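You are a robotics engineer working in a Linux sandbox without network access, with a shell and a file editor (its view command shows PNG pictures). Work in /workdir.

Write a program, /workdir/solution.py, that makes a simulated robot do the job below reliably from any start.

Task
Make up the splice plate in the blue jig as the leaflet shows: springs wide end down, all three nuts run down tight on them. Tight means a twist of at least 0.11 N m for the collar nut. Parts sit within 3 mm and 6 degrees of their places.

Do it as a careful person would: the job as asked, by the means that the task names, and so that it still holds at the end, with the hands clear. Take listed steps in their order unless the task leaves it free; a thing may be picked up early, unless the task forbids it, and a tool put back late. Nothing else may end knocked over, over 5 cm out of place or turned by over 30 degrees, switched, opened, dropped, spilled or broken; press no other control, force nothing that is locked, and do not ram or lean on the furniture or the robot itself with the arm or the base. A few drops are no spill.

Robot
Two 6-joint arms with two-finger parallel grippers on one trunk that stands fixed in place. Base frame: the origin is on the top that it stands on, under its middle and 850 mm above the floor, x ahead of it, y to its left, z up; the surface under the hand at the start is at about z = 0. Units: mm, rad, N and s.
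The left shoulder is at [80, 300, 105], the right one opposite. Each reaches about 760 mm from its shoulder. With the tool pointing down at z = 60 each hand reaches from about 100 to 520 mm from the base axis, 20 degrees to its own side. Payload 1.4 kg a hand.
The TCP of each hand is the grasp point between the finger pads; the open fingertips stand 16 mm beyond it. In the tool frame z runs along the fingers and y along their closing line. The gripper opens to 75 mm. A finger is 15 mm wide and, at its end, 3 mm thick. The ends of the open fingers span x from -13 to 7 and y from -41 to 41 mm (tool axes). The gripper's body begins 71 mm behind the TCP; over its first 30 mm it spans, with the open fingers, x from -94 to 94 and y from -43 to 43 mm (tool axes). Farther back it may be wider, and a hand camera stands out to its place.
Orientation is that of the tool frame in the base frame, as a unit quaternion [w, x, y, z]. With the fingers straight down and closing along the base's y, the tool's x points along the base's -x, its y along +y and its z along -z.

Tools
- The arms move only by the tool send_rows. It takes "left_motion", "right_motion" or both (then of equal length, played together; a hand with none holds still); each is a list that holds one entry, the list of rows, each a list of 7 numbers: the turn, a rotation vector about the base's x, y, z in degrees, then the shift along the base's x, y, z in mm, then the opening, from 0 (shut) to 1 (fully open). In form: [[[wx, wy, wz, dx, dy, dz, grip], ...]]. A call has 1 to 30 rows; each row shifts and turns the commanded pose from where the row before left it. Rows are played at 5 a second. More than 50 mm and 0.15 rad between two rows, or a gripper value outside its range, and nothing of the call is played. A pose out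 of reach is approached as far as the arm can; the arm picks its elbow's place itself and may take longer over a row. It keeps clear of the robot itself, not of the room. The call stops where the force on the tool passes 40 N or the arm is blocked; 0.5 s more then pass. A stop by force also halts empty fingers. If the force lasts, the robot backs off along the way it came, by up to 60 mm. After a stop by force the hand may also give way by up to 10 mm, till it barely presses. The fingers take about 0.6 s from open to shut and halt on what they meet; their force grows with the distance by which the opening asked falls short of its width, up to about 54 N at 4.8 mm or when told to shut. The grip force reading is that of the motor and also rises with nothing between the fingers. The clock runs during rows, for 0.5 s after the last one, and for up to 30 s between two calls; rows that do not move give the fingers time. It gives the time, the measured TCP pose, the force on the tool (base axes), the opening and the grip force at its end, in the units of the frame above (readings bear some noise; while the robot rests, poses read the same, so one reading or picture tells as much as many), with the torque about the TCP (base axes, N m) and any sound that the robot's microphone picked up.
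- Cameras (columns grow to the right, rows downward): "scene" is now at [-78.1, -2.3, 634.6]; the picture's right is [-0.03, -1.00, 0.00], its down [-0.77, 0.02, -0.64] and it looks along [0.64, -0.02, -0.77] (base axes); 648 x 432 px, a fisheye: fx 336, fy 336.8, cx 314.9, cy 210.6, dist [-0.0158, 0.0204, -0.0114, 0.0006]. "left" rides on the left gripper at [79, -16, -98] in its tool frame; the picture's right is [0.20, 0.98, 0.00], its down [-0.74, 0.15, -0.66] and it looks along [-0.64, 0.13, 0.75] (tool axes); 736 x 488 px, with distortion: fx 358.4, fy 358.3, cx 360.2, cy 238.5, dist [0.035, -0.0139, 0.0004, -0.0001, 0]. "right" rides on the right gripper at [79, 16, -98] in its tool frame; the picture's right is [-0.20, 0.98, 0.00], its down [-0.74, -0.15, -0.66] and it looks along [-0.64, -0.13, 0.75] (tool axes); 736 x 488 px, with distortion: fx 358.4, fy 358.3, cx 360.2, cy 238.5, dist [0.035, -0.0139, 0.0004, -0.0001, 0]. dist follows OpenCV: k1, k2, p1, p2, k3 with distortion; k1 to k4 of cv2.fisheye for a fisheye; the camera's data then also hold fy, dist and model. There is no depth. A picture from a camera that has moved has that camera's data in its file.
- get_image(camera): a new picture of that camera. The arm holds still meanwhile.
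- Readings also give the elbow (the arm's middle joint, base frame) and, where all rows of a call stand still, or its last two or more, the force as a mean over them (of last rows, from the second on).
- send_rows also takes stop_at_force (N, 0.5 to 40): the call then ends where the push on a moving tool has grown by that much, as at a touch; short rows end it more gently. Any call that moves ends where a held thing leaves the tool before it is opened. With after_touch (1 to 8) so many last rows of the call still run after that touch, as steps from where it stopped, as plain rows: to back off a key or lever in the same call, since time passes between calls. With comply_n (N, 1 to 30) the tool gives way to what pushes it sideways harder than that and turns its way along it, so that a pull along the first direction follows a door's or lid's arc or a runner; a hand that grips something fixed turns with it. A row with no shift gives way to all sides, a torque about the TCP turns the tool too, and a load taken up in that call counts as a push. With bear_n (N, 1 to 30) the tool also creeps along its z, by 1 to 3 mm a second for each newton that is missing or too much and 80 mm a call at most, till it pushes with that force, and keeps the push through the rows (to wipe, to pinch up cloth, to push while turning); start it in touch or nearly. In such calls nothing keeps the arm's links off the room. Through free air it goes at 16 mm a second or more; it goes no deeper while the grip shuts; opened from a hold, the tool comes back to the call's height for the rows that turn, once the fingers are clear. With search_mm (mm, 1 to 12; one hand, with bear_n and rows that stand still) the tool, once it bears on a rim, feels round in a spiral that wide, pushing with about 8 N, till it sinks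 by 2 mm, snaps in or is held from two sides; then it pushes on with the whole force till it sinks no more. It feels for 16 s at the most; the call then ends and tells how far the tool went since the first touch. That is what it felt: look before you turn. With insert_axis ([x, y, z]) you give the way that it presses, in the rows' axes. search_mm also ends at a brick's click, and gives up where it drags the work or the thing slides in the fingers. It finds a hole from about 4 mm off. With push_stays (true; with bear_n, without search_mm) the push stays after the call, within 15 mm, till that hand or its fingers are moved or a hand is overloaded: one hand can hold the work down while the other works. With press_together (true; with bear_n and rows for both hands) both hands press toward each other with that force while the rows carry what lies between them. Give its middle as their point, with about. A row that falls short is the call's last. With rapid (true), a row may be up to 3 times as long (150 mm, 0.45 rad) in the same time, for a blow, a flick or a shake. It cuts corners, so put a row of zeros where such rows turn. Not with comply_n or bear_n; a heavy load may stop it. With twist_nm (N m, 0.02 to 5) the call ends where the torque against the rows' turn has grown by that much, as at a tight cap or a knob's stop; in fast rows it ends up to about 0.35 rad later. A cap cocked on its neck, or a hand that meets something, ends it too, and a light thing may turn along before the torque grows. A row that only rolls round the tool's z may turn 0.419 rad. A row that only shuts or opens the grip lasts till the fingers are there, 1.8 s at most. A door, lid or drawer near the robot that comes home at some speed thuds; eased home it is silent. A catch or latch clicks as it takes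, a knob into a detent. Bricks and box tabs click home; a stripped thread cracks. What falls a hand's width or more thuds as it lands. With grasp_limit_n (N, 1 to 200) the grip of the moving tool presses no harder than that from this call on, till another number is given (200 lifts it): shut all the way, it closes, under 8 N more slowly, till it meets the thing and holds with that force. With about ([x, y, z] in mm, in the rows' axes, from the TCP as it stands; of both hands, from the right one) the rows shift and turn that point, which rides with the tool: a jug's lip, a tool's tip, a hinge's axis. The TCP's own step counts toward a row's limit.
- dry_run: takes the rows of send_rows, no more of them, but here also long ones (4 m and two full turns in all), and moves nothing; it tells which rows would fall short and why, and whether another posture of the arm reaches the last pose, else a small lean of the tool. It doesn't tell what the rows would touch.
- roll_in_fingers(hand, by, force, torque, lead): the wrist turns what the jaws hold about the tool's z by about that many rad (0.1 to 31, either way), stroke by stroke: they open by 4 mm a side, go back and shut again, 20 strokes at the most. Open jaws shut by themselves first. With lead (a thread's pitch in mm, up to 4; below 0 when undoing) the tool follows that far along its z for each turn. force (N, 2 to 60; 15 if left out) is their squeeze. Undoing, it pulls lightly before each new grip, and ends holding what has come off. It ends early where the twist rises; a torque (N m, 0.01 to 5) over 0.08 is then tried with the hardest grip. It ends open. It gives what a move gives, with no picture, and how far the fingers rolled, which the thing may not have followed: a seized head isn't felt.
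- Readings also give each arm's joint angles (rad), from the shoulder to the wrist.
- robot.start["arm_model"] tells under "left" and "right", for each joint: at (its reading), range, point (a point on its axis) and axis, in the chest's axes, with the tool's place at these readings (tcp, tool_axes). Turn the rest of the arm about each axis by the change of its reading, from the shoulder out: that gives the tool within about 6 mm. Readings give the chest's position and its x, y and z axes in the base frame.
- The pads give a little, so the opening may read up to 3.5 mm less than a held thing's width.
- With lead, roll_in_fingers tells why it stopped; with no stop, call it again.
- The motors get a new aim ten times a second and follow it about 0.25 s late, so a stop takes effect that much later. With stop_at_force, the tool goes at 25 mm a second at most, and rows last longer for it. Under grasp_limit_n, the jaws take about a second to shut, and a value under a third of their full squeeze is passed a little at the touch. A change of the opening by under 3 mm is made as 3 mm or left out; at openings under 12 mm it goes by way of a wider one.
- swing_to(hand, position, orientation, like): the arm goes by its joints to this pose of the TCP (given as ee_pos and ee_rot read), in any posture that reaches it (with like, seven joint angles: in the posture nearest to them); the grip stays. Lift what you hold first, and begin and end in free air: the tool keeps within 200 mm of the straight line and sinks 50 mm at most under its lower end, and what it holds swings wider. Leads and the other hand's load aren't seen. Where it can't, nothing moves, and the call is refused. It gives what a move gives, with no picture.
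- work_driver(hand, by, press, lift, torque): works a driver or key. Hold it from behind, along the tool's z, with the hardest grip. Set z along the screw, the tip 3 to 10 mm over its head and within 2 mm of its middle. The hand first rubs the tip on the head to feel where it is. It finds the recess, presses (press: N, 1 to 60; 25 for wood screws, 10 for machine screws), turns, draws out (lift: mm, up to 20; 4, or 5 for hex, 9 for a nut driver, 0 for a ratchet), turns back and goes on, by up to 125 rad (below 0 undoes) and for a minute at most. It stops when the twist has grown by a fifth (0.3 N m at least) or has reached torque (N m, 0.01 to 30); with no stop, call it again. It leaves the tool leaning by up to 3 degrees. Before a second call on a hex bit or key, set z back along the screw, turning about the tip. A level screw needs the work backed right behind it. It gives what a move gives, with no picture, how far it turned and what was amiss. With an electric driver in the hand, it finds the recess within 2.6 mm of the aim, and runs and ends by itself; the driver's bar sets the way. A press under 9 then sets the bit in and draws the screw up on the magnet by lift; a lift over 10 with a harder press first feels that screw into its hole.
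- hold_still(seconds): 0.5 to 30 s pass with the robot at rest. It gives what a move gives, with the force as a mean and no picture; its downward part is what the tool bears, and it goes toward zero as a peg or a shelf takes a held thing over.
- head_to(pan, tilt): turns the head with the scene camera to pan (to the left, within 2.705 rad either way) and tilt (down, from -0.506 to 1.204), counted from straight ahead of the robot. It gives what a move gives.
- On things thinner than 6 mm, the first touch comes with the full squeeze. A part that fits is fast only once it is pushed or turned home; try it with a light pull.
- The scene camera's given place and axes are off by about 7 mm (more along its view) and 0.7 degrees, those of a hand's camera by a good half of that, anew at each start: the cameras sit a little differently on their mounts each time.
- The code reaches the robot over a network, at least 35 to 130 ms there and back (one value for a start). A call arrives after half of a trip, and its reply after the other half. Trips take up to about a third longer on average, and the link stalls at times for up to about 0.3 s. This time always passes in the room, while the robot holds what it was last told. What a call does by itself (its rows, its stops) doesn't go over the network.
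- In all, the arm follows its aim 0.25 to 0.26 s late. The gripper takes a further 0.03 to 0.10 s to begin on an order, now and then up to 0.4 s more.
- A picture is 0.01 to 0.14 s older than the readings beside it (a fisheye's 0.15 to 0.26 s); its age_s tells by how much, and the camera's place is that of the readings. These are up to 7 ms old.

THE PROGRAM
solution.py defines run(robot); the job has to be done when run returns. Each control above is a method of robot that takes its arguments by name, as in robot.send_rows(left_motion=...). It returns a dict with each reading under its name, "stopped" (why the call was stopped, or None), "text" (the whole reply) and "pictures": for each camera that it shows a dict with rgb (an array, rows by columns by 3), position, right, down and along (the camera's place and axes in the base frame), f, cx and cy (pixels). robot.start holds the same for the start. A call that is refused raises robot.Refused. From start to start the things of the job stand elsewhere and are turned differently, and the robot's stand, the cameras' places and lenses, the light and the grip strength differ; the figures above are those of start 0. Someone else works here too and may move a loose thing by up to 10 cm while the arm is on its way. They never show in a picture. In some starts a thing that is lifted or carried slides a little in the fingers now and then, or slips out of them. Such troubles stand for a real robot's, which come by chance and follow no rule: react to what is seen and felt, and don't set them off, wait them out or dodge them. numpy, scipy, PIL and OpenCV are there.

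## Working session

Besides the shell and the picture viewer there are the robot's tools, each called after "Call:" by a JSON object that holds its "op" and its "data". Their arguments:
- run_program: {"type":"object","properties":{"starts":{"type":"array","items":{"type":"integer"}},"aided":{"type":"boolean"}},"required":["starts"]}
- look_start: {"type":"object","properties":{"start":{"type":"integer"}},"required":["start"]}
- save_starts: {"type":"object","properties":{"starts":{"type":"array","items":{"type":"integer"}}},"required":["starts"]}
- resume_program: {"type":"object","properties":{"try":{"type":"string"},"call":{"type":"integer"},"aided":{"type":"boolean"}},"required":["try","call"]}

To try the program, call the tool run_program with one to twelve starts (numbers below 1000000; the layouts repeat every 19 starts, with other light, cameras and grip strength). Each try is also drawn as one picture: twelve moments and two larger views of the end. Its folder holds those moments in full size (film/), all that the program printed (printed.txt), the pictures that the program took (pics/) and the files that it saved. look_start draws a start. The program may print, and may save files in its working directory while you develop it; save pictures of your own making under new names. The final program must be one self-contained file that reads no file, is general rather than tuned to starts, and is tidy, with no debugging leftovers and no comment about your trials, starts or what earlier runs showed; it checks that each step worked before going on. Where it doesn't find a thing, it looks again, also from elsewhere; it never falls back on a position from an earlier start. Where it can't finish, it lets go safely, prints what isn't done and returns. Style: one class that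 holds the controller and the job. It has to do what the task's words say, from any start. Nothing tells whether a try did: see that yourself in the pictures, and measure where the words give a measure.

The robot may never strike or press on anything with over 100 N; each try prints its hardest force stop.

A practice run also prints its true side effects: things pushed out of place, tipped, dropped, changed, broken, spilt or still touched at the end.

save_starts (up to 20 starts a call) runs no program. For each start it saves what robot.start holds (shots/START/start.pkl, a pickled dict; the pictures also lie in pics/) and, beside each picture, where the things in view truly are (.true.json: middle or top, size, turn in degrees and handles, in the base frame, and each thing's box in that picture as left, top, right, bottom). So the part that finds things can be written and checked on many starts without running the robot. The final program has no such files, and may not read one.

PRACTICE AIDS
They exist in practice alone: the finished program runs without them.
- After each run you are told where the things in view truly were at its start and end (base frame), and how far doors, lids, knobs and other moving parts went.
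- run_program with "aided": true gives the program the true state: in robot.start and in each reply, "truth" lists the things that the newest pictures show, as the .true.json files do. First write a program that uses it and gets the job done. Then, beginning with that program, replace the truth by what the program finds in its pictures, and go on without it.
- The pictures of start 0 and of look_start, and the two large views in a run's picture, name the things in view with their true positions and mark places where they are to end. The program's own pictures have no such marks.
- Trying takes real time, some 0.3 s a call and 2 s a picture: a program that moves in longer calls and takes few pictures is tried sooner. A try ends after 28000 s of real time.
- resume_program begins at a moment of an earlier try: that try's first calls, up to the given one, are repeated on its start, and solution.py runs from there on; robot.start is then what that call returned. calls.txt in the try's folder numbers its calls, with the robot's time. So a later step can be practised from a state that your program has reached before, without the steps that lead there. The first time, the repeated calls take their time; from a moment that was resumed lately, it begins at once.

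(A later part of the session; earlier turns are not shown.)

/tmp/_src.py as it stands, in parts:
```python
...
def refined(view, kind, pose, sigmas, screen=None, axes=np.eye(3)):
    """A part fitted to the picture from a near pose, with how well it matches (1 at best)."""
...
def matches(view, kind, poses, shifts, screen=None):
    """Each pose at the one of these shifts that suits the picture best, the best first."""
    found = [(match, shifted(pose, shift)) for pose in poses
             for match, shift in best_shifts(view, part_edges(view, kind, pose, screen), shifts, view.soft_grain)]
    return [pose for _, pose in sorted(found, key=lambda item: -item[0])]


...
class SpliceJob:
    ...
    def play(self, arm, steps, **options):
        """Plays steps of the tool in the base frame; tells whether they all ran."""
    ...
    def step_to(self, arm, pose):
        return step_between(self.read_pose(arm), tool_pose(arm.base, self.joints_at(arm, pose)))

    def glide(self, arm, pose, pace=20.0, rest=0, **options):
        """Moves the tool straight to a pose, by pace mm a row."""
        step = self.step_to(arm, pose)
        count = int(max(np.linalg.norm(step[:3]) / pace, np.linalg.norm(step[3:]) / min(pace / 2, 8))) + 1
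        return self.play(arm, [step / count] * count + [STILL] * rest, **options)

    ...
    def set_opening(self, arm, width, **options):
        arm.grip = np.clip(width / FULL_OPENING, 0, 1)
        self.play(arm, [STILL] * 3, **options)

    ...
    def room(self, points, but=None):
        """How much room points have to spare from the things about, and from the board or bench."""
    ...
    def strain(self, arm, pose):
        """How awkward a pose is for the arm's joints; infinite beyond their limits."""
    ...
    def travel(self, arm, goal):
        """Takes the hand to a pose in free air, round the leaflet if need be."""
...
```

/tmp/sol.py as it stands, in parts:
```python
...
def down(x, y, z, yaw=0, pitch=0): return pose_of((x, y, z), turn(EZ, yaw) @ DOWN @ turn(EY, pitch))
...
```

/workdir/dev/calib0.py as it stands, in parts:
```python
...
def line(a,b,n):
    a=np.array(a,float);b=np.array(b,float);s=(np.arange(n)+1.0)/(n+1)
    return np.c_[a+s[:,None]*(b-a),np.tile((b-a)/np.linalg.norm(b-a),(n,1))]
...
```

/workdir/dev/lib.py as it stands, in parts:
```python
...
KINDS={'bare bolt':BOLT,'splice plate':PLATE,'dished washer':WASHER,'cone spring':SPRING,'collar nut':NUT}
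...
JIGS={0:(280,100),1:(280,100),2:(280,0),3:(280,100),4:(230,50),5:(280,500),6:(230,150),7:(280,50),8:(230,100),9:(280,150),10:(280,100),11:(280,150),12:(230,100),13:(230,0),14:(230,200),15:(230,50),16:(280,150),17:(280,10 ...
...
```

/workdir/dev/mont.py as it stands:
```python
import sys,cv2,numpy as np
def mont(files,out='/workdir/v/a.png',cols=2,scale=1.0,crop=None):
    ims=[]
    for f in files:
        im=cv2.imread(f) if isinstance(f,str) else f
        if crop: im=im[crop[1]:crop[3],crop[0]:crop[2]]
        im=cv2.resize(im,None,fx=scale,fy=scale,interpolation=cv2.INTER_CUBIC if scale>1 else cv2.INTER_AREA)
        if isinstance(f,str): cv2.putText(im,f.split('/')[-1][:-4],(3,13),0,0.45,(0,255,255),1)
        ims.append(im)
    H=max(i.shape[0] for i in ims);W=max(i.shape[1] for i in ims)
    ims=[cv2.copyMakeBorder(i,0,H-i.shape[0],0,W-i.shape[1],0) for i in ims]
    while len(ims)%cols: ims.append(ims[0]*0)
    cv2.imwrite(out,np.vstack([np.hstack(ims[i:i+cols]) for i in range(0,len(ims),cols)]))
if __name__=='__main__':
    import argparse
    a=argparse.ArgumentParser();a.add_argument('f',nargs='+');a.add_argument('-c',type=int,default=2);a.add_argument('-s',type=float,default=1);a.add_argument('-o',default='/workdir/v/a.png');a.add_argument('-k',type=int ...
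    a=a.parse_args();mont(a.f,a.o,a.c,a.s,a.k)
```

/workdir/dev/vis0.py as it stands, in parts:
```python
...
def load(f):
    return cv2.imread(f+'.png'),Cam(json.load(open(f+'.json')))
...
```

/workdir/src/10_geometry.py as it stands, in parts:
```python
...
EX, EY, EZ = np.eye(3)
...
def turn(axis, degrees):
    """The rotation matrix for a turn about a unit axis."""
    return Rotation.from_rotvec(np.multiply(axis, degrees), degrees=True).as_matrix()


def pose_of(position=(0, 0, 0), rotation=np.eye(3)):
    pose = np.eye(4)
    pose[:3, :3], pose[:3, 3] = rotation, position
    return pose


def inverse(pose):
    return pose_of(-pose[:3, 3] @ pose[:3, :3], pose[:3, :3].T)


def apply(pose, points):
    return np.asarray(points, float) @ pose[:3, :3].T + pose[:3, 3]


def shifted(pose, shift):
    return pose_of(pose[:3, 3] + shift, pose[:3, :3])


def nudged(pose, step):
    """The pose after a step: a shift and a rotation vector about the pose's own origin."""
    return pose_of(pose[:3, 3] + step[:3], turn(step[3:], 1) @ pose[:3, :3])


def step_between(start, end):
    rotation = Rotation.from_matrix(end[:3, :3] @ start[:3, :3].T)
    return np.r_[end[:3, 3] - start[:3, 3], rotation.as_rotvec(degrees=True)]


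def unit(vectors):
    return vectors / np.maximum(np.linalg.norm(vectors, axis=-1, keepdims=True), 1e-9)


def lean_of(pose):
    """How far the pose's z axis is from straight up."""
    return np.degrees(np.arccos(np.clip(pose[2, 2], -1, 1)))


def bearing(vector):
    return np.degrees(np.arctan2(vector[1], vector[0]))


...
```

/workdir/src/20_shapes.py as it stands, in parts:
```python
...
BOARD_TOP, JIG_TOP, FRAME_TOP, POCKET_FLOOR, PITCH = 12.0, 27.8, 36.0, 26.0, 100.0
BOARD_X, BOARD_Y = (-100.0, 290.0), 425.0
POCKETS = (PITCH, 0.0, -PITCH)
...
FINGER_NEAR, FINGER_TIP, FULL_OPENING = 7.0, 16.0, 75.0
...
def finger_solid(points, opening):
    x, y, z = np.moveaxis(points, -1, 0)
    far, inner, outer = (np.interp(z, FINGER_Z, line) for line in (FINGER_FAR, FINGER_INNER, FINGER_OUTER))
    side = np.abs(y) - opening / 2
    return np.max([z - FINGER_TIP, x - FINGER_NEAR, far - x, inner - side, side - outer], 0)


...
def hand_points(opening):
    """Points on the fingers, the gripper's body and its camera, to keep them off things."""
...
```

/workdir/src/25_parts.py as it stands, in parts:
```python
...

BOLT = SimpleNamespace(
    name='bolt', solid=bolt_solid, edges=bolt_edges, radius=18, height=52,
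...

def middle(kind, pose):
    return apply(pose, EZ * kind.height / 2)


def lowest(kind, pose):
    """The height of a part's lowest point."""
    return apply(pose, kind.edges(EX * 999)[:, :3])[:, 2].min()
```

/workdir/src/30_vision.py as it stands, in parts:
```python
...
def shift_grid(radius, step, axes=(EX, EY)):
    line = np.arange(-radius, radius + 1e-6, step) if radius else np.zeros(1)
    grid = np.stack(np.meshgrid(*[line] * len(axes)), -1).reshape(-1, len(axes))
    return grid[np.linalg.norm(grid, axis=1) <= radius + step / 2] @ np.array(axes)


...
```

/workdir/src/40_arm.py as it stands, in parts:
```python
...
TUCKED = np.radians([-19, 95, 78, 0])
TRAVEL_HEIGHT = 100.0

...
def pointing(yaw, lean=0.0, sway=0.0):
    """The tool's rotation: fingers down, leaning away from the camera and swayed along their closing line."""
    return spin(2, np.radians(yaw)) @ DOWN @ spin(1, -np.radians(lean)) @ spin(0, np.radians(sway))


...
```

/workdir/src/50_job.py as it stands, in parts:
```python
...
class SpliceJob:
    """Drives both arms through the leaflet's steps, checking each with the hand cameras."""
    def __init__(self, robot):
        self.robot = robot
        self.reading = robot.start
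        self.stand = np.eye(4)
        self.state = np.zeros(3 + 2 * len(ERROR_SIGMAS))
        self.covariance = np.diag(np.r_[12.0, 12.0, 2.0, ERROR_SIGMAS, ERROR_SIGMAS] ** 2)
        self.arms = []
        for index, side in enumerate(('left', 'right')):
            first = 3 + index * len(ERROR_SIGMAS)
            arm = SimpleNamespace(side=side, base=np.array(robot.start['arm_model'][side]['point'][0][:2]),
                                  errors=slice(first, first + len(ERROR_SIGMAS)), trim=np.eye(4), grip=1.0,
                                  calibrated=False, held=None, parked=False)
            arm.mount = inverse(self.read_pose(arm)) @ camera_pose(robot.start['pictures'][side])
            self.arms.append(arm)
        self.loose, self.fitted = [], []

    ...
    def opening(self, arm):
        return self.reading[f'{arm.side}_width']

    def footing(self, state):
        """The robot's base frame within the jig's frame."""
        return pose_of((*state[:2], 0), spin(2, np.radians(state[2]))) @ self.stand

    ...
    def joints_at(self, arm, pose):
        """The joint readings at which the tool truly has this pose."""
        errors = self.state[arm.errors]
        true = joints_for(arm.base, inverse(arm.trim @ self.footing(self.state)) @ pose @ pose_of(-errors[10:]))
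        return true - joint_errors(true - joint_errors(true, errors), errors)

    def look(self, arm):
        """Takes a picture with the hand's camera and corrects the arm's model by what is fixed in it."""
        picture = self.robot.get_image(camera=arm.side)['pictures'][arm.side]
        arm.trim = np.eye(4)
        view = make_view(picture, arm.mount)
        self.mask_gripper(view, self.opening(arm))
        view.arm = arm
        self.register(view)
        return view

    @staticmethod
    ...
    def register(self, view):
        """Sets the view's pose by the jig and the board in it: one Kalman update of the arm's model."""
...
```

```bash
cd /workdir; cat dev/build.sh dev/devjob.py dev/lib.py dev/det.py dev/e4.py dev/e3.py
```

```text
#!/bin/bash
# build.sh [experiment file]: concatenates src (+ experiment) into solution.py
cd /workdir
cat src/*.py > /tmp/sol.py
if [ -n "$1" ]; then cat dev/devjob.py "$1" >> /tmp/sol.py; fi
python -c "import ast;ast.parse(open('/tmp/sol.py').read())" && cp /tmp/sol.py solution.py && wc -l solution.py


# ======================================================================= development harness only
import pickle, time, traceback, os
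np.set_printoptions(linewidth=200, suppress=True, precision=2)
class Logged:
    def __init__(s, robot):
        s._r = robot; s.start = robot.start; s.Refused = robot.Refused; s.log = []; s.truth = {}; s.job = None
        s.tr = robot.start.get('truth'); s.n = 0
    def __getattr__(s, name):
        f = getattr(s._r, name)
        def call(**k):
            o = f(**k); s.n += 1
            e = {a: b for a, b in o.items() if a != 'pictures'}
            if o.get('truth') and name == 'get_image': s.tr = o['truth']
            s.log.append((name, s.n, k, e, 0))
            return o
        return call
    def save(s): pickle.dump(s.log, open('log.pkl', 'wb'))
LOGF = open('dev.txt', 'w')
def say(*a):
    print(*a, file=LOGF, flush=True)
def down(x, y, z, yaw=0, pitch=0): return pose_of((x, y, z), turn(EZ, yaw) @ DOWN @ turn(EY, pitch))
def brief(job, arm, tag=''):
    r = job.reading; t = job.tool(arm)
    say(f"{job.robot.n:4d} t={r['time_s']:.1f} {tag:14s}", arm.side[0], t[:3, 3].round(1), (-t[:2, 2] * 57.3).round(1), 'yaw %.1f' % bearing(-t[:3, 0]), 'F', r[arm.side + '_wrist_force'], 'T', r[arm.side + '_wrist_torque'], 'w', r[arm.side + '_width'], r[arm.side + '_gripper_force'], r.get('stopped') or '')
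def checkpoint(job, tag):
    job.play(job.arms[0], [STILL])
    d = {k: v for k, v in job.__dict__.items() if k != 'robot'}
    pickle.dump(d, open(f'ck_{tag}.pkl', 'wb')); say('CHECKPOINT', tag, job.robot.n + getattr(job, 'n0', 0)); job.robot.save()
def restore(R, path):
    job = SpliceJob.__new__(SpliceJob); job.__dict__.update(pickle.load(open(path, 'rb'))); job.robot = R; job.reading = R.start; return job
def note(job): say('    ', [l for l in job.reading['text'].split('\n') if not l.startswith(('left_', 'right_', 'time_s', 'chest', 'head', 'truth'))])
class Dev(SpliceJob):
    def look(self, arm):
        before = arm.trim @ np.eye(4); arm.trim = np.eye(4); t0 = self.tool(arm); arm.trim = before
        v = super().look(arm); R = self.robot
        R.views.append(dict(n=R.n, side=arm.side, pose=v.pose, tool=v.tool, opening=v.opening, anchored=v.anchored, doubt=v.doubt, truth=R.tr, mount=arm.mount,
                            held=arm.held and (arm.held.kind.name, arm.held.pose), fitted=[(t.kind.name, t.pose) for t in self.fitted], tag=getattr(self, 'tag', ''), jump=step_between(t0, v.tool)))
        v.n = R.n
        return v
Logged.views = []
_save = Logged.save
def _save2(s): _save(s); pickle.dump(s.views, open('views.pkl', 'wb'))
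Logged.save = _save2
KINDS = {'bare bolt': BOLT, 'splice plate': PLATE, 'dished washer': WASHER, 'cone spring': SPRING, 'collar nut': NUT}
def run(robot):
    R = Logged(robot); job = Dev(R) if 'arm_model' in robot.start and not RESUME else None
    try: main(R, job)
    except Exception: traceback.print_exc(); say(traceback.format_exc())
    R.save()
RESUME = None
import glob,pickle,json,sys,os
sys.path.insert(0,'/workdir/dev')
from mont import mont
_src=''.join(open(_f).read() for _f in sorted(glob.glob('/workdir/src/*.py'))); open('/tmp/_src.py','w').write(_src); exec(compile(_src,'/tmp/_src.py','exec'))
def qm(q): return Rotation.from_quat([q[1],q[2],q[3],q[0]]).as_matrix()
def loadpic(f):
    d=json.load(open(f+'.json')); d['rgb']=cv2.imread(f+'.png')[...,::-1]; return d
def frames(run):
    L=pickle.load(open(run+'/log.pkl','rb')); fs=sorted(glob.glob(run+'/pics/*.png'),key=lambda f:int(os.path.basename(f).split('_')[0])); fs=[f[:-4] for f in fs if '/000_' not in f]
    j=0;out=[];last=None
    for n,t,k,e,dt in L:
        if n=='get_image': out.append((fs[j],k['camera'],last,t)); j+=1
        elif 'left_ee_pos' in e: last=e
    return out
def overlay(view,edges,k=3,box=None,color=(0,0,255),pad=15,size=None):
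    im=np.clip(np.exp(view.log)-25,0,255); im=(255*(im/255)**.75).astype(np.uint8)[...,::-1]
    uv=project(view,edges[:,:3]) if len(edges) else np.zeros((0,2))
    if box is None:
        c=(uv.min(0)+uv.max(0))/2; r=(uv.max(0)-uv.min(0)).max()/2+pad; box=[*(c-r),*(c+r)]
    if size: k=size/(box[2]-box[0])
    M=np.array([[k,0,-box[0]*k],[0,k,-box[1]*k]],float)
    o=cv2.warpAffine(np.ascontiguousarray(im),M,(int(round((box[2]-box[0])*k)),int(round((box[3]-box[1])*k))),flags=cv2.INTER_CUBIC)
    for p in uv:
        if abs(p).max()<2000: cv2.circle(o,tuple(((p-box[:2])*k*16).astype(int)),14,color,-1,cv2.LINE_AA,4)
    return o
np.set_printoptions(linewidth=200,suppress=True,precision=2)
KINDS={'bare bolt':BOLT,'splice plate':PLATE,'dished washer':WASHER,'cone spring':SPRING,'collar nut':NUT}
BYNAME={k.name:k for k in KINDS.values()}
def recs(run):
    V=pickle.load(open(run+'/views.pkl','rb')); fs=sorted([f[:-4] for f in glob.glob(run+'/pics/*.png') if '/000_' not in f],key=lambda f:int(os.path.basename(f).split('_')[0]))
    L=[i for n,i,k,e,dt in pickle.load(open(run+'/log.pkl','rb')) if n=='get_image']; m=dict(zip(L,fs[len(fs)-len(L):]))
    for v in V: v['file']=m[v['n']]
    return V
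def loadview(r):
    v=make_view(loadpic(r['file']),r['mount']); SpliceJob.mask_gripper(v,r['opening']); v.pose=r['pose']; v.tool=r['tool']; v.opening=r['opening']; v.doubt=r['doubt']; v.rec=r; v.anchored=r['anchored']; return v
JIGS={0:(280,100),1:(280,100),2:(280,0),3:(280,100),4:(230,50),5:(280,500),6:(230,150),7:(280,50),8:(230,100),9:(280,150),10:(280,100),11:(280,150),12:(230,100),13:(230,0),14:(230,200),15:(230,50),16:(280,150),17:(280,100),18:(280,200)}
def jig_of(run): return np.array([*JIGS[int(run.rstrip('/').split('start')[-1])%19],0.])
from lib import *
import time
def grounds(spot):
    pts=spot*[1,1,0]+shift_grid(24,12)+[0,0,6]; on=board_solid(pts)<0
    g=[12.]*int(on.any())+[0.]*int((~on).any())
    if (rests_solid(spot*[1,1,0]+shift_grid(12,6)+[0,0,16])<0).any(): g.append(21.)
    return g
for run in sys.argv[1:]:
    run='/workdir/runs/'+run; J=jig_of(run); out=[]; t0=time.time(); n=0
    for r in recs(run):
        if r['tag']=='cal': continue
        v=loadview(r); T=[t for t in r['truth'] if t['name'] in KINDS and t['name']!='splice plate']; hit=set()
        for sp in busy_spots(v):
            if jig_solid(sp*[1,1,0]+[0,0,5])<8: continue
            th=recognise(v,sp,[BOLT,NUT,SPRING,WASHER],grounds(sp)); n+=1
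            if th.kind is None: continue
            c=middle(th.kind,th.pose); i=min(range(len(T)),key=lambda i:np.linalg.norm(T[i]['centre']-J-c)) if T else None
            e=np.linalg.norm(T[i]['centre']-J-c) if T else 99
            if e<30:
                t=T[i]; ok=KINDS[t['name']] is th.kind and abs(lean_of(th.pose)-t['tilt'])<12 and e<9
                out.append(('ok' if ok else 'BAD',th.kind.name,th.match,r['n'],t['name'],t['tilt'],round(lean_of(th.pose)),c-(T[i]['centre']-J),th.share,np.linalg.norm(c-v.pose[:3,3])))
                if ok: hit.add(i)
            else: out.append(('none',th.kind.name,th.match,r['n'],c.round()))
        for i,t in enumerate(T):
            c=t['centre']-J
            if i not in hit and np.linalg.norm(c-v.pose[:3,3])<330 and in_sight(v,project(v,c+np.array([[0,0,0],[18,0,0],[-18,0,0],[0,18,0],[0,-18,0],[0,0,t['size'][2]/2]]))).all(): print('  MISS',r['n'],t['name'],c,t['tilt'])
    print(run,n,round(time.time()-t0),'s')
    for k in ('bolt','nut','spring','washer'): print(' ok',k,np.sort([o[2] for o in out if o[0]=='ok' and o[1]==k]).round(2))
    print(' none',[(o[1],round(float(o[2]),2),o[3],o[4][:2].tolist()) for o in sorted(out,key=lambda o:-o[2]) if o[0]=='none'][:5])
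    for o in out:
        if o[0]=='BAD' and o[2]>.45: print('  ',o[1],'%.2f'%o[2],*o[3:8],'%.2f %.0f'%o[8:])
def main(R, job):
    say('jig', job.find_jig(), inverse(job.stand)[:2, 3])
    L, Rr = job.arms; seen = {}
    J = np.array([t for t in R.tr + R.start['truth'] if t['name'] == 'bolt jig'][0]['centre'][:2] + [0.])
    for arm in job.arms:
        if job.vantage(arm, np.array([0, 0, JIG_TOP]), 270)[1] is None: say('skip', arm.side); continue
        job.tag = 'cal'; say(arm.side, 'cal', job.calibrate(arm), [(round(v['anchored'][0], 2), v['jump'].round(1)) for v in R.views if v['side'] == arm.side])
    def best(point, d, swing=0):
        return min([(*job.vantage(a, point, d, swing), a) for a in job.arms if a.calibrated], key=lambda b: b[0] + np.linalg.norm(point[:2] + J[:2] - b[2].base) / 50)
    for x, y in [(-60, 140), (-60, 380), (80, 380), (210, 380), (65, 0), (-60, -140), (-60, -380), (80, -350), (210, -380)]:
        c, pose, arm = best(np.array([x, y, 15.]), 280)
        if pose is None: say('no view', x, y); continue
        job.tag = 'survey'; job.travel(arm, pose); v = job.look(arm); brief(job, arm, f'survey {x} {y} {c:.0f}'); say('   jump', R.views[-1]['jump'].round(1))
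        for t in R.tr:
            if t['name'] in KINDS: seen[(t['name'], *t['centre'])] = t
    todo = [t for t in seen.values() if t['tilt'] > 5 or t['foot_top_z'][0] < 5]
    for n in KINDS: todo += [t for t in seen.values() if t['name'] == n and t not in todo][:1]
    for t in sorted(todo, key=lambda t: t['centre'][1]):
        for sw in (-40, 40):
            c, pose, arm = best(np.array(t['centre']) - J, 200, sw)
            if pose is None: say('no view', t); continue
            job.tag = ('close', t); job.travel(arm, pose); v = job.look(arm); brief(job, arm, t['name'])
    pickle.dump(list(seen.values()), open('seen.pkl', 'wb'))
def run(robot):
    R = Logged(robot); job = SpliceJob(R)
    try: main(R, job)
    except Exception: traceback.print_exc()
    R.save()
def main(R, job):
    T0 = R.start['truth']
    J = np.array([t for t in T0 if t['name'] == 'bolt jig'][0]['centre'][:2] + [0.]); job.J = J
    job.stand = pose_of(-J)
    def things(name, T=None): return [(np.array(t['centre']) - J, t['yaw'], t['tilt']) for t in (T or R.tr) if t['name'] == name]
    def near(name, p): return min(things(name), key=lambda b: np.linalg.norm(b[0] - p))
    L, Rr = job.arms
    for a in job.arms: say(job.calibrate_mount(a, [R.start['pictures'][a.side]]))
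    job.sweep(Rr, down(-60, -500, 180, -20))
    for p in [down(40, 60, 150, 0), down(10, 30, 140, -60), down(20, 130, 140, 50), down(20, 260, 150, 0)]:
        job.sweep(L, p); v = job.look(L); L.calibrated |= v.anchored[0] > .45; brief(job, L, 'cal %.2f' % v.anchored[0])
    bolts = sorted(things('bare bolt', T0), key=lambda b: b[0][1])
    for (c, yaw, tilt), y in zip(bolts, POCKETS):
        g = wrapped(yaw - 90, 180)
        job.set_opening(L, 36)
        job.sweep(L, down(c[0], c[1], 140, g)); job.glide(L, down(c[0], c[1], 95, g), rest=1); job.look(L)
        c = near('bare bolt', c)[0]
        job.glide(L, down(c[0], c[1], 56, g), 10); job.settle(L, down(c[0], c[1], 56, g)); brief(job, L, 'at')
        job.set_opening(L, 0, grasp_limit_n=45); brief(job, L, 'shut')
        job.glide(L, down(c[0], c[1], 140, g), 12); brief(job, L, 'up')
        job.sweep(L, down(0, y, 140, 0)); job.glide(L, down(0, y, 115, 0), 10)
        for z in (46, 39):
            v = job.look(L); b = near('bare bolt', v.tool[:3, 3]); say('truth', b)
            held = inverse(v.tool) @ pose_of(b[0] - [0, 0, 26], turn(EZ, wrapped(b[1] - 90, 180)))
            goal = pose_of((0, y, z)) @ inverse(held)
            job.glide(L, goal, 8); job.settle(L, goal); brief(job, L, 'hover')
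        v = job.look(L); b = near('bare bolt', v.tool[:3, 3]); say('truth', b)
        job.play(L, [STILL] * 2, bear_n=8, search_mm=3); brief(job, L, 'search'); note(job)
        v = job.look(L); b = near('bare bolt', v.tool[:3, 3]); say('truth', b)
        job.set_opening(L, 30); brief(job, L, 'open')
        job.glide(L, shifted(job.tool(L), [0, 0, 60]), 12); job.look(L); say('truth', things('bare bolt'))
    checkpoint(job, 'bolts')
    job.set_opening(L, 70)
    g = -90
    job.sweep(L, down(0, 100, 140, 0), down(0, 293, 140, g)); job.look(L)
    job.glide(L, down(0, 293, 70, g), 15); job.look(L)
    job.glide(L, down(0, 293, 36, g), 8); job.settle(L, down(0, 293, 36, g)); brief(job, L, 'at plate')
    job.set_opening(L, 0, grasp_limit_n=200); brief(job, L, 'shut')
    job.glide(L, down(0, 293, 125, g), 8, rest=2); brief(job, L, 'up'); job.look(L); say('truth', things('splice plate'))
    job.sweep(L, down(-45, 0, 125, g)); job.settle(L, down(-45, 0, 115, g)); job.look(L); brief(job, L, 'aside'); say('truth', things('splice plate'))
    top = max(b[0][2] for b in things('bare bolt')) + 26; say(top)
    for z in (top + 12, top + 3):
        v = job.look(L); b = near('splice plate', v.tool[:3, 3]); say('truth', b)
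        held = inverse(v.tool) @ pose_of(b[0] - [0, 0, 3], turn(EZ, wrapped(b[1] - 90, 180)))
        goal = pose_of((0, 0, z)) @ inverse(held)
        job.glide(L, goal, 8); job.settle(L, goal); brief(job, L, 'hover')
    job.look(L); say('truth', things('splice plate'))
    checkpoint(job, 'platehover')
    job.play(L, [STILL] * 2, bear_n=6, search_mm=3); brief(job, L, 'search'); note(job)
    job.look(L); say('truth', things('splice plate'))
    R.get_image(camera='scene'); say(things('bare bolt'))
    checkpoint(job, 'plate')
```

View /workdir/start0/pics/000_scene.png

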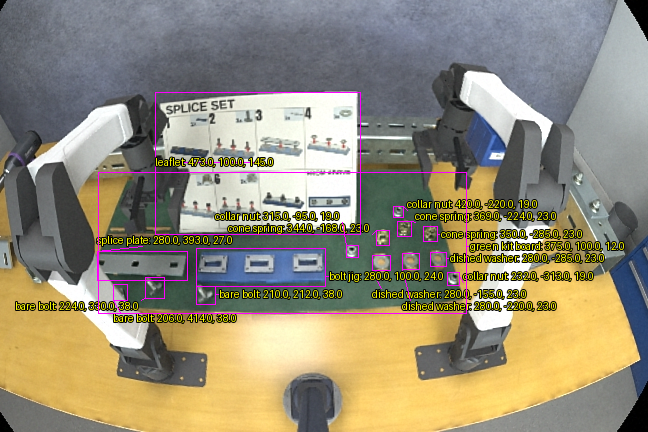

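```bash
cd /workdir; cat > dev/table.py <<'EOF'
from lib import *
def table(s):
    T={}
    for f in glob.glob(f'/workdir/shots/{s}/pics/*.true.json')+glob.glob(f'/workdir/shots/{s}/*.true.json'):
        d=json.load(open(f)); d=d if isinstance(d,list) else d.get('things',d)
        for t in d:
            if t['name'] in KINDS: T[(t['name'],*t['centre'])]=t
    for f in glob.glob(f'/workdir/runs/009_start{s}/seen.pkl'):
        for t in pickle.load(open(f,'rb')): T[(t['name'],*t['centre'])]=t
    return list(T.values())
if __name__=='__main__':
  for s in range(19):
    J=np.array([*JIGS[s],0]); o=''
    for n in ('bare bolt','cone spring','collar nut'):
        o+=' '+n.split()[1][0].upper()+':'+''.join('(%d,%d%s)'%(*(t['centre']-J)[:2],(' z%d t%d'%(t['centre'][2],t['tilt'])) if t['tilt']>3 or t['foot_top_z'][0]<6 else '') for t in table(s) if t['name']==n)
    print(s,JIGS[s],o)
  print(table(0)[0])
EOF
cd dev; python table.py
```

```text
0 (280, 100)  B:(-56,230)(-74,314)(-70,112) S:(64,-268)(89,-324)(70,-385) N:(35,-195)(140,-320)(-48,-413)
1 (280, 100)  B:(188,452 z6 t90)(177,260)(71,-40) S:(-99,-219)(191,-275)(115,-439 z17 t27) N:(23,-200)(210,-352)(193,-441 z7 t0)
2 (280, 0)  B:(189,313)(225,266)(-58,162) S:(-90,-5)(70,-320)(108,-435 z18 t35) N:(-68,-121)(140,-320)
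3 (280, 100)  B:(181,308)(122,443 z26 t0) S:(62,-247)(70,-320)(205,-338) N:(40,-165)(125,-333)(140,-385)
4 (230, 50)  B:(104,443 z26 t0)(222,270)(186,362) S:(70,-255)(70,-320)(146,-412) N:(-80,-135)(140,-320)(202,-396)
5 (280, 500)  B:(161,327)(-56,201)(-57,337) S:(64,-267)(70,-320)(80,-414) N:(-45,-204)(140,-320)(-64,-438 z7 t0)
6 (230, 150)  B:(164,319)(140,242) S:(70,-255)(70,-320)(177,-449 z11 t0) N:(-78,-139)(58,-363)(238,-364)
7 (280, 50)  B:(155,242)(-85,335)(-80,262) S:(57,-193)(65,-305)(92,-423) N:(-71,-82)(115,-324)(152,-422)
8 (230, 100)  B:(195,400)(156,286)(163,346) S:(70,-255)(171,-318)(199,-390) N:(117,-269)(118,-333)(138,-435 z13 t36)
9 (280, 150)  B:(-73,211)(166,407)(-67,26) S:(70,-255)(77,-342)(90,-392) N:(-94,-219)(140,-320)(231,-406)
10 (280, 100)  B:(60,304)(194,305)(-68,317) S:(199,-253)(82,-335)(54,-401) N:(219,-307)(52,-218)(138,-438 z7 t0)
11 (280, 150)  B:(-69,221)(164,478 z6 t90)(192,285) S:(70,-255)(70,-320)(73,-404) N:(68,-201)(150,-319)(123,-460 z7 t180)
12 (230, 100)  B:(132,365)(172,267)(60,372) S:(55,-278)(217,-328)(71,-414) N:(140,-255)(205,-407)(123,-400)
13 (230, 0)  B:(162,466 z6 t90)(212,279) S:(70,-255)(70,-320)(70,-385) N:(117,-243)(177,-320)(154,-411)
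14 (230, 200)  B:(219,289)(-84,282)(-72,118) S:(70,-255)(70,-320)(70,-385) N:(-30,-174)(140,-320)(219,-424)
15 (230, 50)  B:(-64,168)(193,360)(211,274) S:(70,-255)(61,-347)(209,-384) N:(-51,-166)(161,-369)
16 (280, 150)  B:(165,251)(-58,298)(170,349) S:(93,-249)(70,-320)(100,-439 z17 t28) N:(67,-36)(60,-372)(213,-434 z13 t40)
17 (280, 100)  B:(-99,234)(173,412) S:(-66,-196)(69,-338)(70,-385) N:(62,-193)(172,-318)(114,-414)
18 (280, 200)  B:(144,235)(66,-41)(-88,198) S:(83,-252)(73,-311)(74,-438 z17 t29) N:(34,-173)(127,-331)(219,-460 z7 t180)
{'name': 'splice plate', 'centre': [280.0, 393.0, 27.0], 'size': [250.0, 48.0, 6.0], 'yaw': -90.0, 'tilt': 0, 'foot_top_z': [24.0, 30.0], 'box': [311, -6, 744, 165]}
```

```bash
cd /workdir; python - <<'EOF'
import re
p='src/25_parts.py'; s=open(p).read()
i=s.index('BOLT = SimpleNamespace('); j=s.index('def middle(kind')
s=s[:i]+'''def hold(width, step, level, bite, cost=0.0):
    """A way to grip a part: across this width, every step degrees round it, with this level of the
    part a bite behind the fingertips."""
    return SimpleNamespace(width=width, step=step, level=level, bite=bite, cost=cost)


# A part is set in from the height mouth down to the height seat, with its first hold, and with the
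# tool leaning by most_lean at most. It looks the same after a turn of repeat degrees.

BOLT = SimpleNamespace(
    name='bolt', solid=bolt_solid, edges=bolt_edges, radius=18, height=52, repeat=180, squeeze=50,
    holds=[hold(11.5, 15, 23, 8), hold(11.5, 15, 42, 3.5, 2)], mouth=FRAME_TOP, seat=POCKET_FLOOR, most_lean=0,
    attitudes=attitudes((0, 360, range(0, 180, 12)), (90, 12, [0]), (72, 20, [0]), (108, 20, [0])))
PLATE = SimpleNamespace(
    name='plate', solid=plate_solid, edges=plate_edges, radius=127, height=6, repeat=180, squeeze=200,
    holds=[hold(48, 180, 3, 5)], mouth=BOLT_TOP, seat=FRAME_TOP, most_lean=30,
    attitudes=attitudes((0, 360, range(70, 111, 2))))
WASHER = SimpleNamespace(
    name='washer', solid=washer_solid, edges=washer_edges, radius=18, height=3, repeat=15, squeeze=20,
    holds=[hold(36, 15, 1.5, 4), hold(36, 15, 1.5, 1, 6)], mouth=BOLT_TOP, seat=FRAME_TOP + 6, most_lean=25,
    attitudes=attitudes((0, 360, [0]), (22, 40, [0])))
SPRING = SimpleNamespace(
    name='spring', solid=spring_solid, edges=spring_edges, radius=16, height=22, repeat=15, squeeze=15,
    holds=[hold(30, 15, 8, 4.5)], mouth=BOLT_TOP, seat=FRAME_TOP + 8.5, most_lean=25,
    attitudes=attitudes((0, 45, [0]), (30, 30, [0, 120, 240]), (102, 20, [0, 180]), (180, 60, [0])))
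NUT = SimpleNamespace(
    name='nut', solid=nut_solid, edges=nut_edges, radius=13, height=13, repeat=60, squeeze=25,
    holds=[hold(18, 60, 8.5, 3.5), hold(26, 30, 0.5, 3, 6)], mouth=BOLT_TOP, seat=BOLT_TOP - 4, most_lean=0,
    attitudes=attitudes((0, 360, [0, 15, 30, 45]), (37, 30, [0, 30]), (180, 360, [0, 20, 40]), (110, 15, [0]), (145, 40, [0])))


'''+s[j:]
open(p,'w').write(s)
p='src/20_shapes.py'; s=open(p).read()
s=s.replace("BOARD_X, BOARD_Y =","BOLT_TOP = POCKET_FLOOR + 52\nBOARD_X, BOARD_Y =")
open(p,'w').write(s)
p='src/10_geometry.py'; s=open(p).read()
s=s.replace('''def nudged(''','''def backed(pose, distance):
    """A tool pose drawn back along its fingers."""
    return shifted(pose, -distance * pose[:3, 2])


def nudged(''')
open(p,'w').write(s)
EOF
cat > src/65_moves.py <<'EOF'

    # ---------------------------------------------------------------------------- choosing a move

    def awkwardness(self, arm, pose, opening, thing):
        """The cost of having the hand at a pose by a thing; infinite where it cannot be there."""
        cost = self.strain(arm, pose)
        if cost == np.inf:
            return cost
        spare, ground = self.room(apply(pose, hand_points(round(opening))), thing)
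        return cost + 1.5 * max(0.0, 7 - spare) if min(spare, ground) > 0 else np.inf

    def grips(self, thing):
        """The grips that the arms can take on a loose thing, the easiest first."""
        kind, found = thing.kind, []
        level = bearing(np.cross(EZ, thing.pose[2, :3])) + 90 if 8 < lean_of(thing.pose) < 172 else 0.0
        for way in kind.holds:
            for yaw, lean in product(np.arange(0, 360, way.step) + (level if way.step < 60 else 0), range(-175, 181, 5)):
                rotation = pointing(yaw, lean)
                across, along = (thing.pose[:3, :3] @ rotation)[2, 1:]
                if along < -0.6 and abs(across) < 0.33 and (abs(lean) <= 40 or way is kind.holds[-1]):
                    pose = pose_of(EZ * way.level - rotation[:, 2] * (FINGER_TIP - way.bite), rotation)
                    cost = way.cost + np.degrees(np.arccos(min(-along, 1))) / 5 + 25 * abs(across)
                    found += [SimpleNamespace(arm=arm, pose=pose, hold=way, yaw=yaw, lean=lean, opening=way.width + 20,
                                              cost=cost + self.detour(arm, thing.pose @ pose))
                              for arm in self.arms if arm.calibrated]
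        return sorted(found, key=lambda grip: grip.cost)

    def detour(self, arm, pose):
        """The cost of turning a hand that is already near to this pose; the most for one that is not."""
        step = step_between(arm.last_view, pose)
        return 6.0 if np.linalg.norm(step[:3]) > 90 else min(6.0, np.linalg.norm(step[3:]) / 4)

    def best_grip(self, thing, grips, onward):
        """The grip that is best both to take and for what comes after it, whose cost onward tells."""
        best = (np.inf, None)
        for grip in grips:
            if grip.cost >= best[0]:
                break
            pose = thing.pose @ grip.pose
            cost = grip.cost + self.strain(grip.arm, backed(pose, APPROACH)) / 2
            if cost < best[0]:
                cost += self.awkwardness(grip.arm, pose, grip.opening, thing)
            if cost < best[0]:
                cost += onward(grip)
            if cost < best[0]:
                best = (cost, grip)
        return best[1]

    def best_goal(self, arm, thing, held, goals, opening, rise):
        """Of the poses for a part that is held so, the cost of the best and that pose."""
        best = (np.inf, None)
        for cost, goal in goals:
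            pose = goal @ inverse(held)
            if cost < best[0] and pose[2, 2] < -0.5:
                cost += self.strain(arm, shifted(pose, EZ * rise)) / 2 + abs(self.joints_at(arm, pose)[5])
                if cost < best[0]:
                    cost += self.awkwardness(arm, pose, opening, thing)
                best = min(best, (cost, goal), key=lambda found: found[0])
        return best

    def seats(self, kind, place, clear=4.0):
        """The like poses of a part a little over its seat, each with its cost."""
        return [(0.0, pose_of((0, place, kind.seat + clear), turn(EZ, yaw + 90))) for yaw in range(0, 360, kind.repeat)]

    def relay_spots(self, thing, place):
        """Free points on the board at which the arm nearest to a place in the jig works at ease."""
        arm = self.nearest_arm(np.array([0, place, 0]))
        base, spots = self.base_of(arm), []
        for x, y in product((-66, -20, 30), range(-390, 391, 30)):
            spot = np.array([x, y, BOARD_TOP])
            spare = self.room(spot + shift_grid(20, 10) + [0, 0, 9], thing)[0]
            pose = pose_of(spot + [0, 0, 22], pointing(bearing(spot - base)))
            if spare > 6:
                spots.append((self.strain(arm, pose) + max(0.0, 10 - spare) + self.crowding(spot, thing)
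                              + np.linalg.norm(spot - thing.pose[:3, 3]) / 60, spot))
        return sorted(spots, key=lambda spot: spot[0])

    def crowding(self, spot, but):
        return sum(max(0.0, thing.kind.height + 55 - np.linalg.norm(thing.pose[:2, 3] - spot[:2])) / 4
                   for thing in self.loose if thing is not but and thing.kind is not PLATE)

    def nearest_arm(self, point):
        return min((arm for arm in self.arms if arm.calibrated), key=lambda arm: np.linalg.norm(point - self.base_of(arm)))

    def base_of(self, arm):
        return apply(self.footing(self.state), [*arm.base, 0])

    def lay_goals(self, arm, kind, yaw, tilts, spots):
        """Poses on the spots for a part gripped at this yaw, tilted about the fingers' closing line."""
        goals = []
        for tilt in tilts:
            rotation = turn(EY, tilt) @ turn(EZ, -yaw)
            drop = lowest(kind, pose_of((0, 0, 0), rotation))
            for cost, spot in spots:
                ahead = bearing(spot - self.base_of(arm))
                for heading in (range(0, 360, 30) if abs(tilt) < 60 else (90, 270)):
                    pose = pose_of(spot - [0, 0, drop], turn(EZ, ahead + heading) @ rotation)
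                    centre = middle(kind, pose) - pose[:3, 3]
                    goals.append((cost + (abs(tilt) / 4 if abs(tilt) < 60 else 0), shifted(pose, -centre * [1, 1, 0])))
        return sorted(goals, key=lambda goal: goal[0])

    def plan(self, thing, place):
        """The next move for a loose thing: into the jig if it can, else to where it lies better."""
        kind, grips, tilt = thing.kind, self.grips(thing), lean_of(thing.pose)

        def onward(goals_for, rise):
            known = {}

            def cost(grip):
                key = (grip.arm.side, grip.hold.level, grip.hold.bite, grip.lean, rise > 45 and grip.yaw % kind.repeat)
                if key not in known:
                    known[key] = self.best_goal(grip.arm, thing, inverse(grip.pose), goals_for(grip), grip.opening - 8, rise)[0]
                return known[key]
            return cost

        if tilt < 8 or kind is WASHER:
            fit = [grip for grip in grips if abs(grip.lean) <= kind.most_lean and grip.hold.width == kind.holds[0].width
                   and (kind is not BOLT or grip.hold is kind.holds[0])
                   and (kind is not NUT or grip.arm is self.nearest_arm(np.array([0, place, 0])))]
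            grip = self.best_grip(thing, fit, onward(lambda _: self.seats(kind, place), 70))
            if grip or kind is PLATE:
                return grip and SimpleNamespace(grip=grip, goals=None)
        spots = self.relay_spots(thing, place)
        for tilts in kind.ways_down(tilt):
            def goals_for(grip):
                near = [spot for spot in spots if np.linalg.norm(spot[1] - self.base_of(grip.arm)) < 420]
                return self.lay_goals(grip.arm, kind, grip.yaw, tilts, near[:4])

            grip = self.best_grip(thing, grips, onward(goals_for, 40))
            if grip:
                return SimpleNamespace(grip=grip, goals=goals_for(grip))
        return None
EOF
cat > src/70_handle.py <<'EOF'

    # ------------------------------------------------------------------------------------ handling

    def locate(self, view, thing):
        """Measures a loose thing anew in a close picture; tells whether it still lies there."""
        kind = thing.kind
        if kind is PLATE or lean_of(thing.pose) > 8:
            poses = [nudged(thing.pose, np.r_[0, 0, 0, 0, 0, yaw]) for yaw in (-4, 0, 4)]
        else:
            poses = [pose_of(thing.pose[:3, 3], rotation) for rotation in kind.attitudes[0]]
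        tilt = 0.7 if lean_of(thing.pose) < 8 else 4
        found = [refined(view, kind, pose, (3, 3, 2, tilt, tilt, 15))
                 for pose in matches(view, kind, poses, shift_grid(10, 1))[:3]]
        best = max(found, key=lambda fit: fit.match, default=None)
        if best is None or best.match < 0.35:
            return False
        thing.pose, thing.match = best.pose, best.match
        return True

    def check_load(self, view, depth_known=False):
        """Measures how the held part lies in the fingers, in which it may have slid."""
        arm, tool = view.arm, view.tool
        kind, pose = arm.held.kind, tool @ arm.held.pose
        bare = SimpleNamespace(**{**vars(view), 'clear': np.ones_like(view.clear)})
        others = self.screen(arm, tool, arm.held)

        def screen(points):
            return np.minimum(finger_solid(apply(inverse(tool), points), view.opening) - 0.8, others(points))

        slide = unit(-EZ + tool[2, 1] * tool[:3, 1])
        aside = np.cross(tool[:3, 1], slide)
        depths = np.zeros(1) if depth_known else np.arange(-4, 26 if kind is BOLT else 8, 2.0)
        starts = [shifted(pose, slide * depth) for depth in depths]
        axes = np.array([aside, tool[:3, 1], slide]).T
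        sigmas = (2, 0.5, 0.4 if depth_known else 1.5, 0.7, 2.5, 4 if kind in (BOLT, SPRING) else 0.7)
        rough = matches(bare, kind, starts, shift_grid(4, 0.5, (aside,)), screen)[:3]
        found = [refined(bare, kind, start, sigmas, screen, axes) for start in [pose] + rough]
        found[0].match += 0.03
        best = max(found, key=lambda fit: fit.match)
        arm.held.match = best.match
        if best.match > 0.3:
            arm.held.pose = inverse(tool) @ best.pose
        return best.match > 0.3

    def holding(self, arm):
        return arm.held is not None and abs(self.opening(arm) - arm.held.width) < 5

    def take(self, thing, place):
        """Picks a loose thing up; returns the move that is planned for it, or None."""
        seen = False
        for _ in range(4):
            move = self.plan(thing, place)
            if move is None:
                return None
            grip, arm = move.grip, move.grip.arm
            step = step_between(self.tool(arm), backed(thing.pose @ grip.pose, APPROACH))
            if seen and np.linalg.norm(step[:3]) < 20 and np.linalg.norm(step[3:]) < 12:
                break
            arm.grip = min(1.0, grip.opening / FULL_OPENING)
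            self.travel(arm, backed(thing.pose @ grip.pose, APPROACH))
            seen = self.locate(self.look(arm), thing)
            if not seen:
                return None
        else:
            return None
        before = thing.pose
        self.glide(arm, backed(before @ grip.pose, thing.kind.height - grip.hold.level + grip.hold.bite + 6), 8, rest=1)
        if not self.locate(self.look(arm), thing):
            return None
        goal = pose_of(middle(thing.kind, thing.pose) - middle(thing.kind, before)) @ before @ grip.pose
        self.advance(arm, goal, goal[:3, 2], step=4)
        held = inverse(self.tool(arm)) @ thing.pose
        held[1, 3] -= apply(held, EZ * grip.hold.level)[1]
        self.set_opening(arm, 0, grasp_limit_n=thing.kind.squeeze)
        arm.held = SimpleNamespace(kind=thing.kind, pose=held, width=grip.hold.width)
        self.loose.remove(thing)
        self.glide(arm, shifted(self.tool(arm), EZ * 30), 6)
        return move

    def advance(self, arm, goal, way=-EZ, step=2.0, gate=None, firmness=4.0):
        """Feels the tool along a way to a pose, and tells how many mm short of it it was stopped.

        The line is held until the gate, that many mm before the goal; from there the parts guide it.
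        """
        lag, waits = 0.0, 0
        left = (goal[:3, 3] - self.tool(arm)[:3, 3]) @ way
        while left > 0.3 and lag < firmness:
            aside = self.step_to(arm, shifted(goal, -left * way))
            ahead = min(step, left + 0.4)
            if gate is not None and left - ahead < gate:
                if left > gate - 0.5 and np.linalg.norm(aside[:3]) > 0.5 and waits < 5:
                    ahead, waits = max(0.0, left - gate - 0.5), waits + 1
                elif left < gate - 3:
                    aside *= 0.3
            if not self.play(arm, [0.55 * aside + np.r_[ahead * way @ self.footing(self.state)[:3, :3], 0, 0, 0]]):
                break
            now = (goal[:3, 3] - self.tool(arm)[:3, 3]) @ way
            lag, left = max(0.0, 0.9 * lag + ahead - (left - now)), now
        return left

    def release(self, arm, wider=14.0):
        """Opens the fingers and draws the hand back from what it held; returns that thing."""
        thing, arm.held = arm.held, None
        thing.pose = self.tool(arm) @ thing.pose
        self.set_opening(arm, self.opening(arm) + wider)
        self.glide(arm, backed(self.tool(arm), APPROACH), 8, rest=1)
        return thing

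    def lay_down(self, arm, goals):
        """Sets the held part down on the board."""
        self.check_load(self.look(arm))
        _, goal = self.best_goal(arm, arm.held, arm.held.pose, goals, self.opening(arm) + 14, 40)
        self.travel(arm, shifted(goal, EZ * 40) @ inverse(arm.held.pose))
        self.check_load(self.look(arm))
        self.glide(arm, shifted(goal, EZ * 14) @ inverse(arm.held.pose), 8)
        self.advance(arm, shifted(goal, EZ * -8) @ inverse(arm.held.pose), firmness=3)
        thing = self.release(arm)
        self.loose.append(thing)
        return thing

    def bolt_at(self, place):
        return min((thing for thing in self.fitted if thing.kind is BOLT), key=lambda bolt: abs(bolt.pose[1, 3] - place))

    def check_bolt(self, view, bolt):
        """Measures where a bolt in the jig stands."""
        screen = self.screen(view.arm, view.tool, bolt)
        upright = pose_of((*bolt.pose[:2, 3], POCKET_FLOOR), turn(EZ, 90))
        fit = refined(view, BOLT, upright, (1.5, 1.5, 0.3, 1, 1, 2), screen)
        if fit.match > 0.3:
            bolt.pose = fit.pose
        return fit.match

    def aim(self, kind, place):
        """The point over which a part has to come down."""
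        if kind is BOLT:
            return np.array([0.0, place])
        places = POCKETS if kind is PLATE else [place]
        return np.mean([apply(self.bolt_at(y).pose, EZ * BOLT.height)[:2] for y in places], 0)

    def set_in(self, arm, place):
        """Brings the held part down to its seat; tells whether it got there."""
        kind = arm.held.kind
        _, seat = self.best_goal(arm, arm.held, arm.held.pose, self.seats(kind, place), self.opening(arm) + 12, 70)

        def over(height):
            return pose_of((*self.aim(kind, place), height), seat[:3, :3]) @ inverse(arm.held.pose)

        self.travel(arm, over(kind.mouth + 32))
        view = self.look(arm)
        self.check_load(view)
        for bolt in [thing for thing in self.fitted if thing.kind is BOLT]:
            if kind is PLATE or abs(bolt.pose[1, 3] - place) < 20:
                self.check_bolt(view, bolt)
        self.glide(arm, over(kind.mouth + 13), 6)
        for _ in range(4):
            self.advance(arm, over(kind.mouth + 6))
            self.check_load(self.look(arm))
            short = self.advance(arm, over(kind.seat - 3), gate=kind.mouth - kind.seat + 4.5)
            if short < 7:
                return True
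            self.glide(arm, over(kind.mouth + 16), 6)
        return False
EOF
python - <<'EOF'
p='/workdir/src/25_parts.py'; s=open(p).read()
s=s.replace("most_lean=0,\n    attitudes=attitudes((0, 360, range(0, 180, 12))","most_lean=0,\n    ways_down=lambda tilt: [[0], [90, -90]],\n    attitudes=attitudes((0, 360, range(0, 180, 12))")
s=s.replace("most_lean=25,\n    attitudes=attitudes((0, 360, [0]), (22","most_lean=25,\n    ways_down=lambda tilt: [[0]],\n    attitudes=attitudes((0, 360, [0]), (22")
s=s.replace("most_lean=25,\n    attitudes=attitudes((0, 45","most_lean=25,\n    ways_down=lambda tilt: [[0, 15, -15, 30, -30], [102, -102]],\n    attitudes=attitudes((0, 45")
s=s.replace("most_lean=0,\n    attitudes=attitudes((0, 360, [0, 15","most_lean=0,\n    ways_down=lambda tilt: [[0, 20, -20, 40, -40], [110, -110]],\n    attitudes=attitudes((0, 360, [0, 15")
open(p,'w').write(s)
p='/workdir/src/40_arm.py'; s=open(p).read()
s=s.replace("TRAVEL_HEIGHT = 100.0","TRAVEL_HEIGHT, APPROACH = 100.0, 55.0")
open(p,'w').write(s)
p='/workdir/src/50_job.py'; s=open(p).read()
s=s.replace("held=None, parked=False)","held=None, parked=False, last_view=pose_of(EZ * 999))")
s=s.replace("        self.register(view)\n        return view","        self.register(view)\n        arm.last_view = view.tool\n        return view")
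open(p,'w').write(s)
EOF
cat > dev/plantest.py <<'EOF'
from lib import *
from table import table
import time
def things_of(s):
    J=np.array([*JIGS[s],0]); out=[]
    for t in table(s):
        k=KINDS[t['name']]; c=np.array(t['centre'])-J
        Rm=turn(EZ,t['yaw'])
        if t['tilt']>3: Rm=(turn(EX,t['tilt'])@Rm) if t['tilt']<60 else Rm@turn(EX,t['tilt'])
        out.append(SimpleNamespace(kind=k,pose=pose_of(c-Rm[:,2]*k.height/2,Rm),match=1))
    return out
def mkjob(s):
    st=pickle.load(open(f'/workdir/shots/{s}/start.pkl','rb'))
    job=SpliceJob(SimpleNamespace(start=st)); job.stand=pose_of(-np.array([*JIGS[s],0.]))
    for a in job.arms: a.calibrated=not(s==5 and a.side=='right')
    job.loose=things_of(s); return job
if __name__=='__main__':
  for s in map(int,sys.argv[1:]):
    job=mkjob(s); o=''; t0=time.time()
    for kind in (BOLT,PLATE,WASHER,SPRING,NUT):
        T=sorted([t for t in job.loose if t.kind is kind],key=lambda t:-t.pose[1,3]); o+=' | '+kind.name[0].upper()
        for t,place in zip(T,[0] if kind is PLATE else POCKETS):
            o+=' '
            for i in range(5):
                m=job.plan(t,place)
                if m is None: o+='NONE(%d,%d)'%tuple(t.pose[:2,3]); break
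                g=m.grip; o+='%s%d'%(g.arm.side[0],g.lean)
                if m.goals is None:
                    job.loose.remove(t); t.pose=pose_of((0,place,kind.seat),turn(EZ,90)); job.fitted.append(t); break
                c,goal=job.best_goal(g.arm,t,inverse(g.pose),m.goals,g.opening-8,40); o+='>(%d,%d t%d)'%(*goal[:2,3],lean_of(goal)+.5)
                if lean_of(goal)<60: goal=pose_of((*goal[:2,3],12),turn(EZ,17))
                t.pose=goal
    print(s,o,'%.0fs'%(time.time()-t0),flush=True)
EOF
sed -i 's/        if (.*XXXX//' dev/lib.py; cd dev; (python plantest.py 0 1 2 3 4 5 6 7 8 9 > /tmp/a.txt 2>&1 & python plantest.py 10 11 12 13 14 15 16 17 18 > /tmp/b.txt 2>&1; wait); cat /tmp/a.txt /tmp/b.txt
```

```text
Traceback (most recent call last):
  File "/workdir/dev/plantest.py", line 25, in <module>
    m=job.plan(t,place)
  File "/tmp/_src.py", line 1139, in plan
    grip = self.best_grip(thing, fit, onward(lambda _: self.seats(kind, place), 70))
  File "/tmp/_src.py", line 1063, in best_grip
    cost += onward(grip)
            ~~~~~~^^^^^^
  File "/tmp/_src.py", line 1131, in cost
    known[key] = self.best_goal(grip.arm, thing, inverse(grip.pose), goals_for(grip), grip.opening - 8, rise)[0]
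                 ~~~~~~~~~~~~~~^^^^^^^^^^^^^^^^^^^^^^^^^^^^^^^^^^^^^^^^^^^^^^^^^^^^^^^^^^^^^^^^^^^^^^^^^^^^^^
  File "/tmp/_src.py", line 1076, in best_goal
    cost += self.awkwardness(arm, pose, opening, thing)
            ~~~~~~~~~~~~~~~~^^^^^^^^^^^^^^^^^^^^^^^^^^^
  File "/tmp/_src.py", line 1028, in awkwardness
    spare, ground = self.room(apply(pose, hand_points(round(opening))), thing)
                    ~~~~~~~~~^^^^^^^^^^^^^^^^^^^^^^^^^^^^^^^^^^^^^^^^^^^^^^^^^
  File "/tmp/_src.py", line 891, in room
    spare.append(thing.kind.solid(apply(inverse(thing.pose), points)) - (2.5 if thing in self.loose else 0.5))
                                                                                ^^^^^^^^^^^^^^^^^^^
ValueError: The truth value of an array with more than one element is ambiguous. Use a.any() or a.all()
Traceback (most recent call last):
  File "/workdir/dev/plantest.py", line 29, in <module>
    job.loose.remove(t); t.pose=pose_of((0,place,kind.seat),turn(EZ,90)); job.fitted.append(t); break
    ~~~~~~~~~~~~~~~~^^^
ValueError: The truth value of an array with more than one element is ambiguous. Use a.any() or a.all()
```

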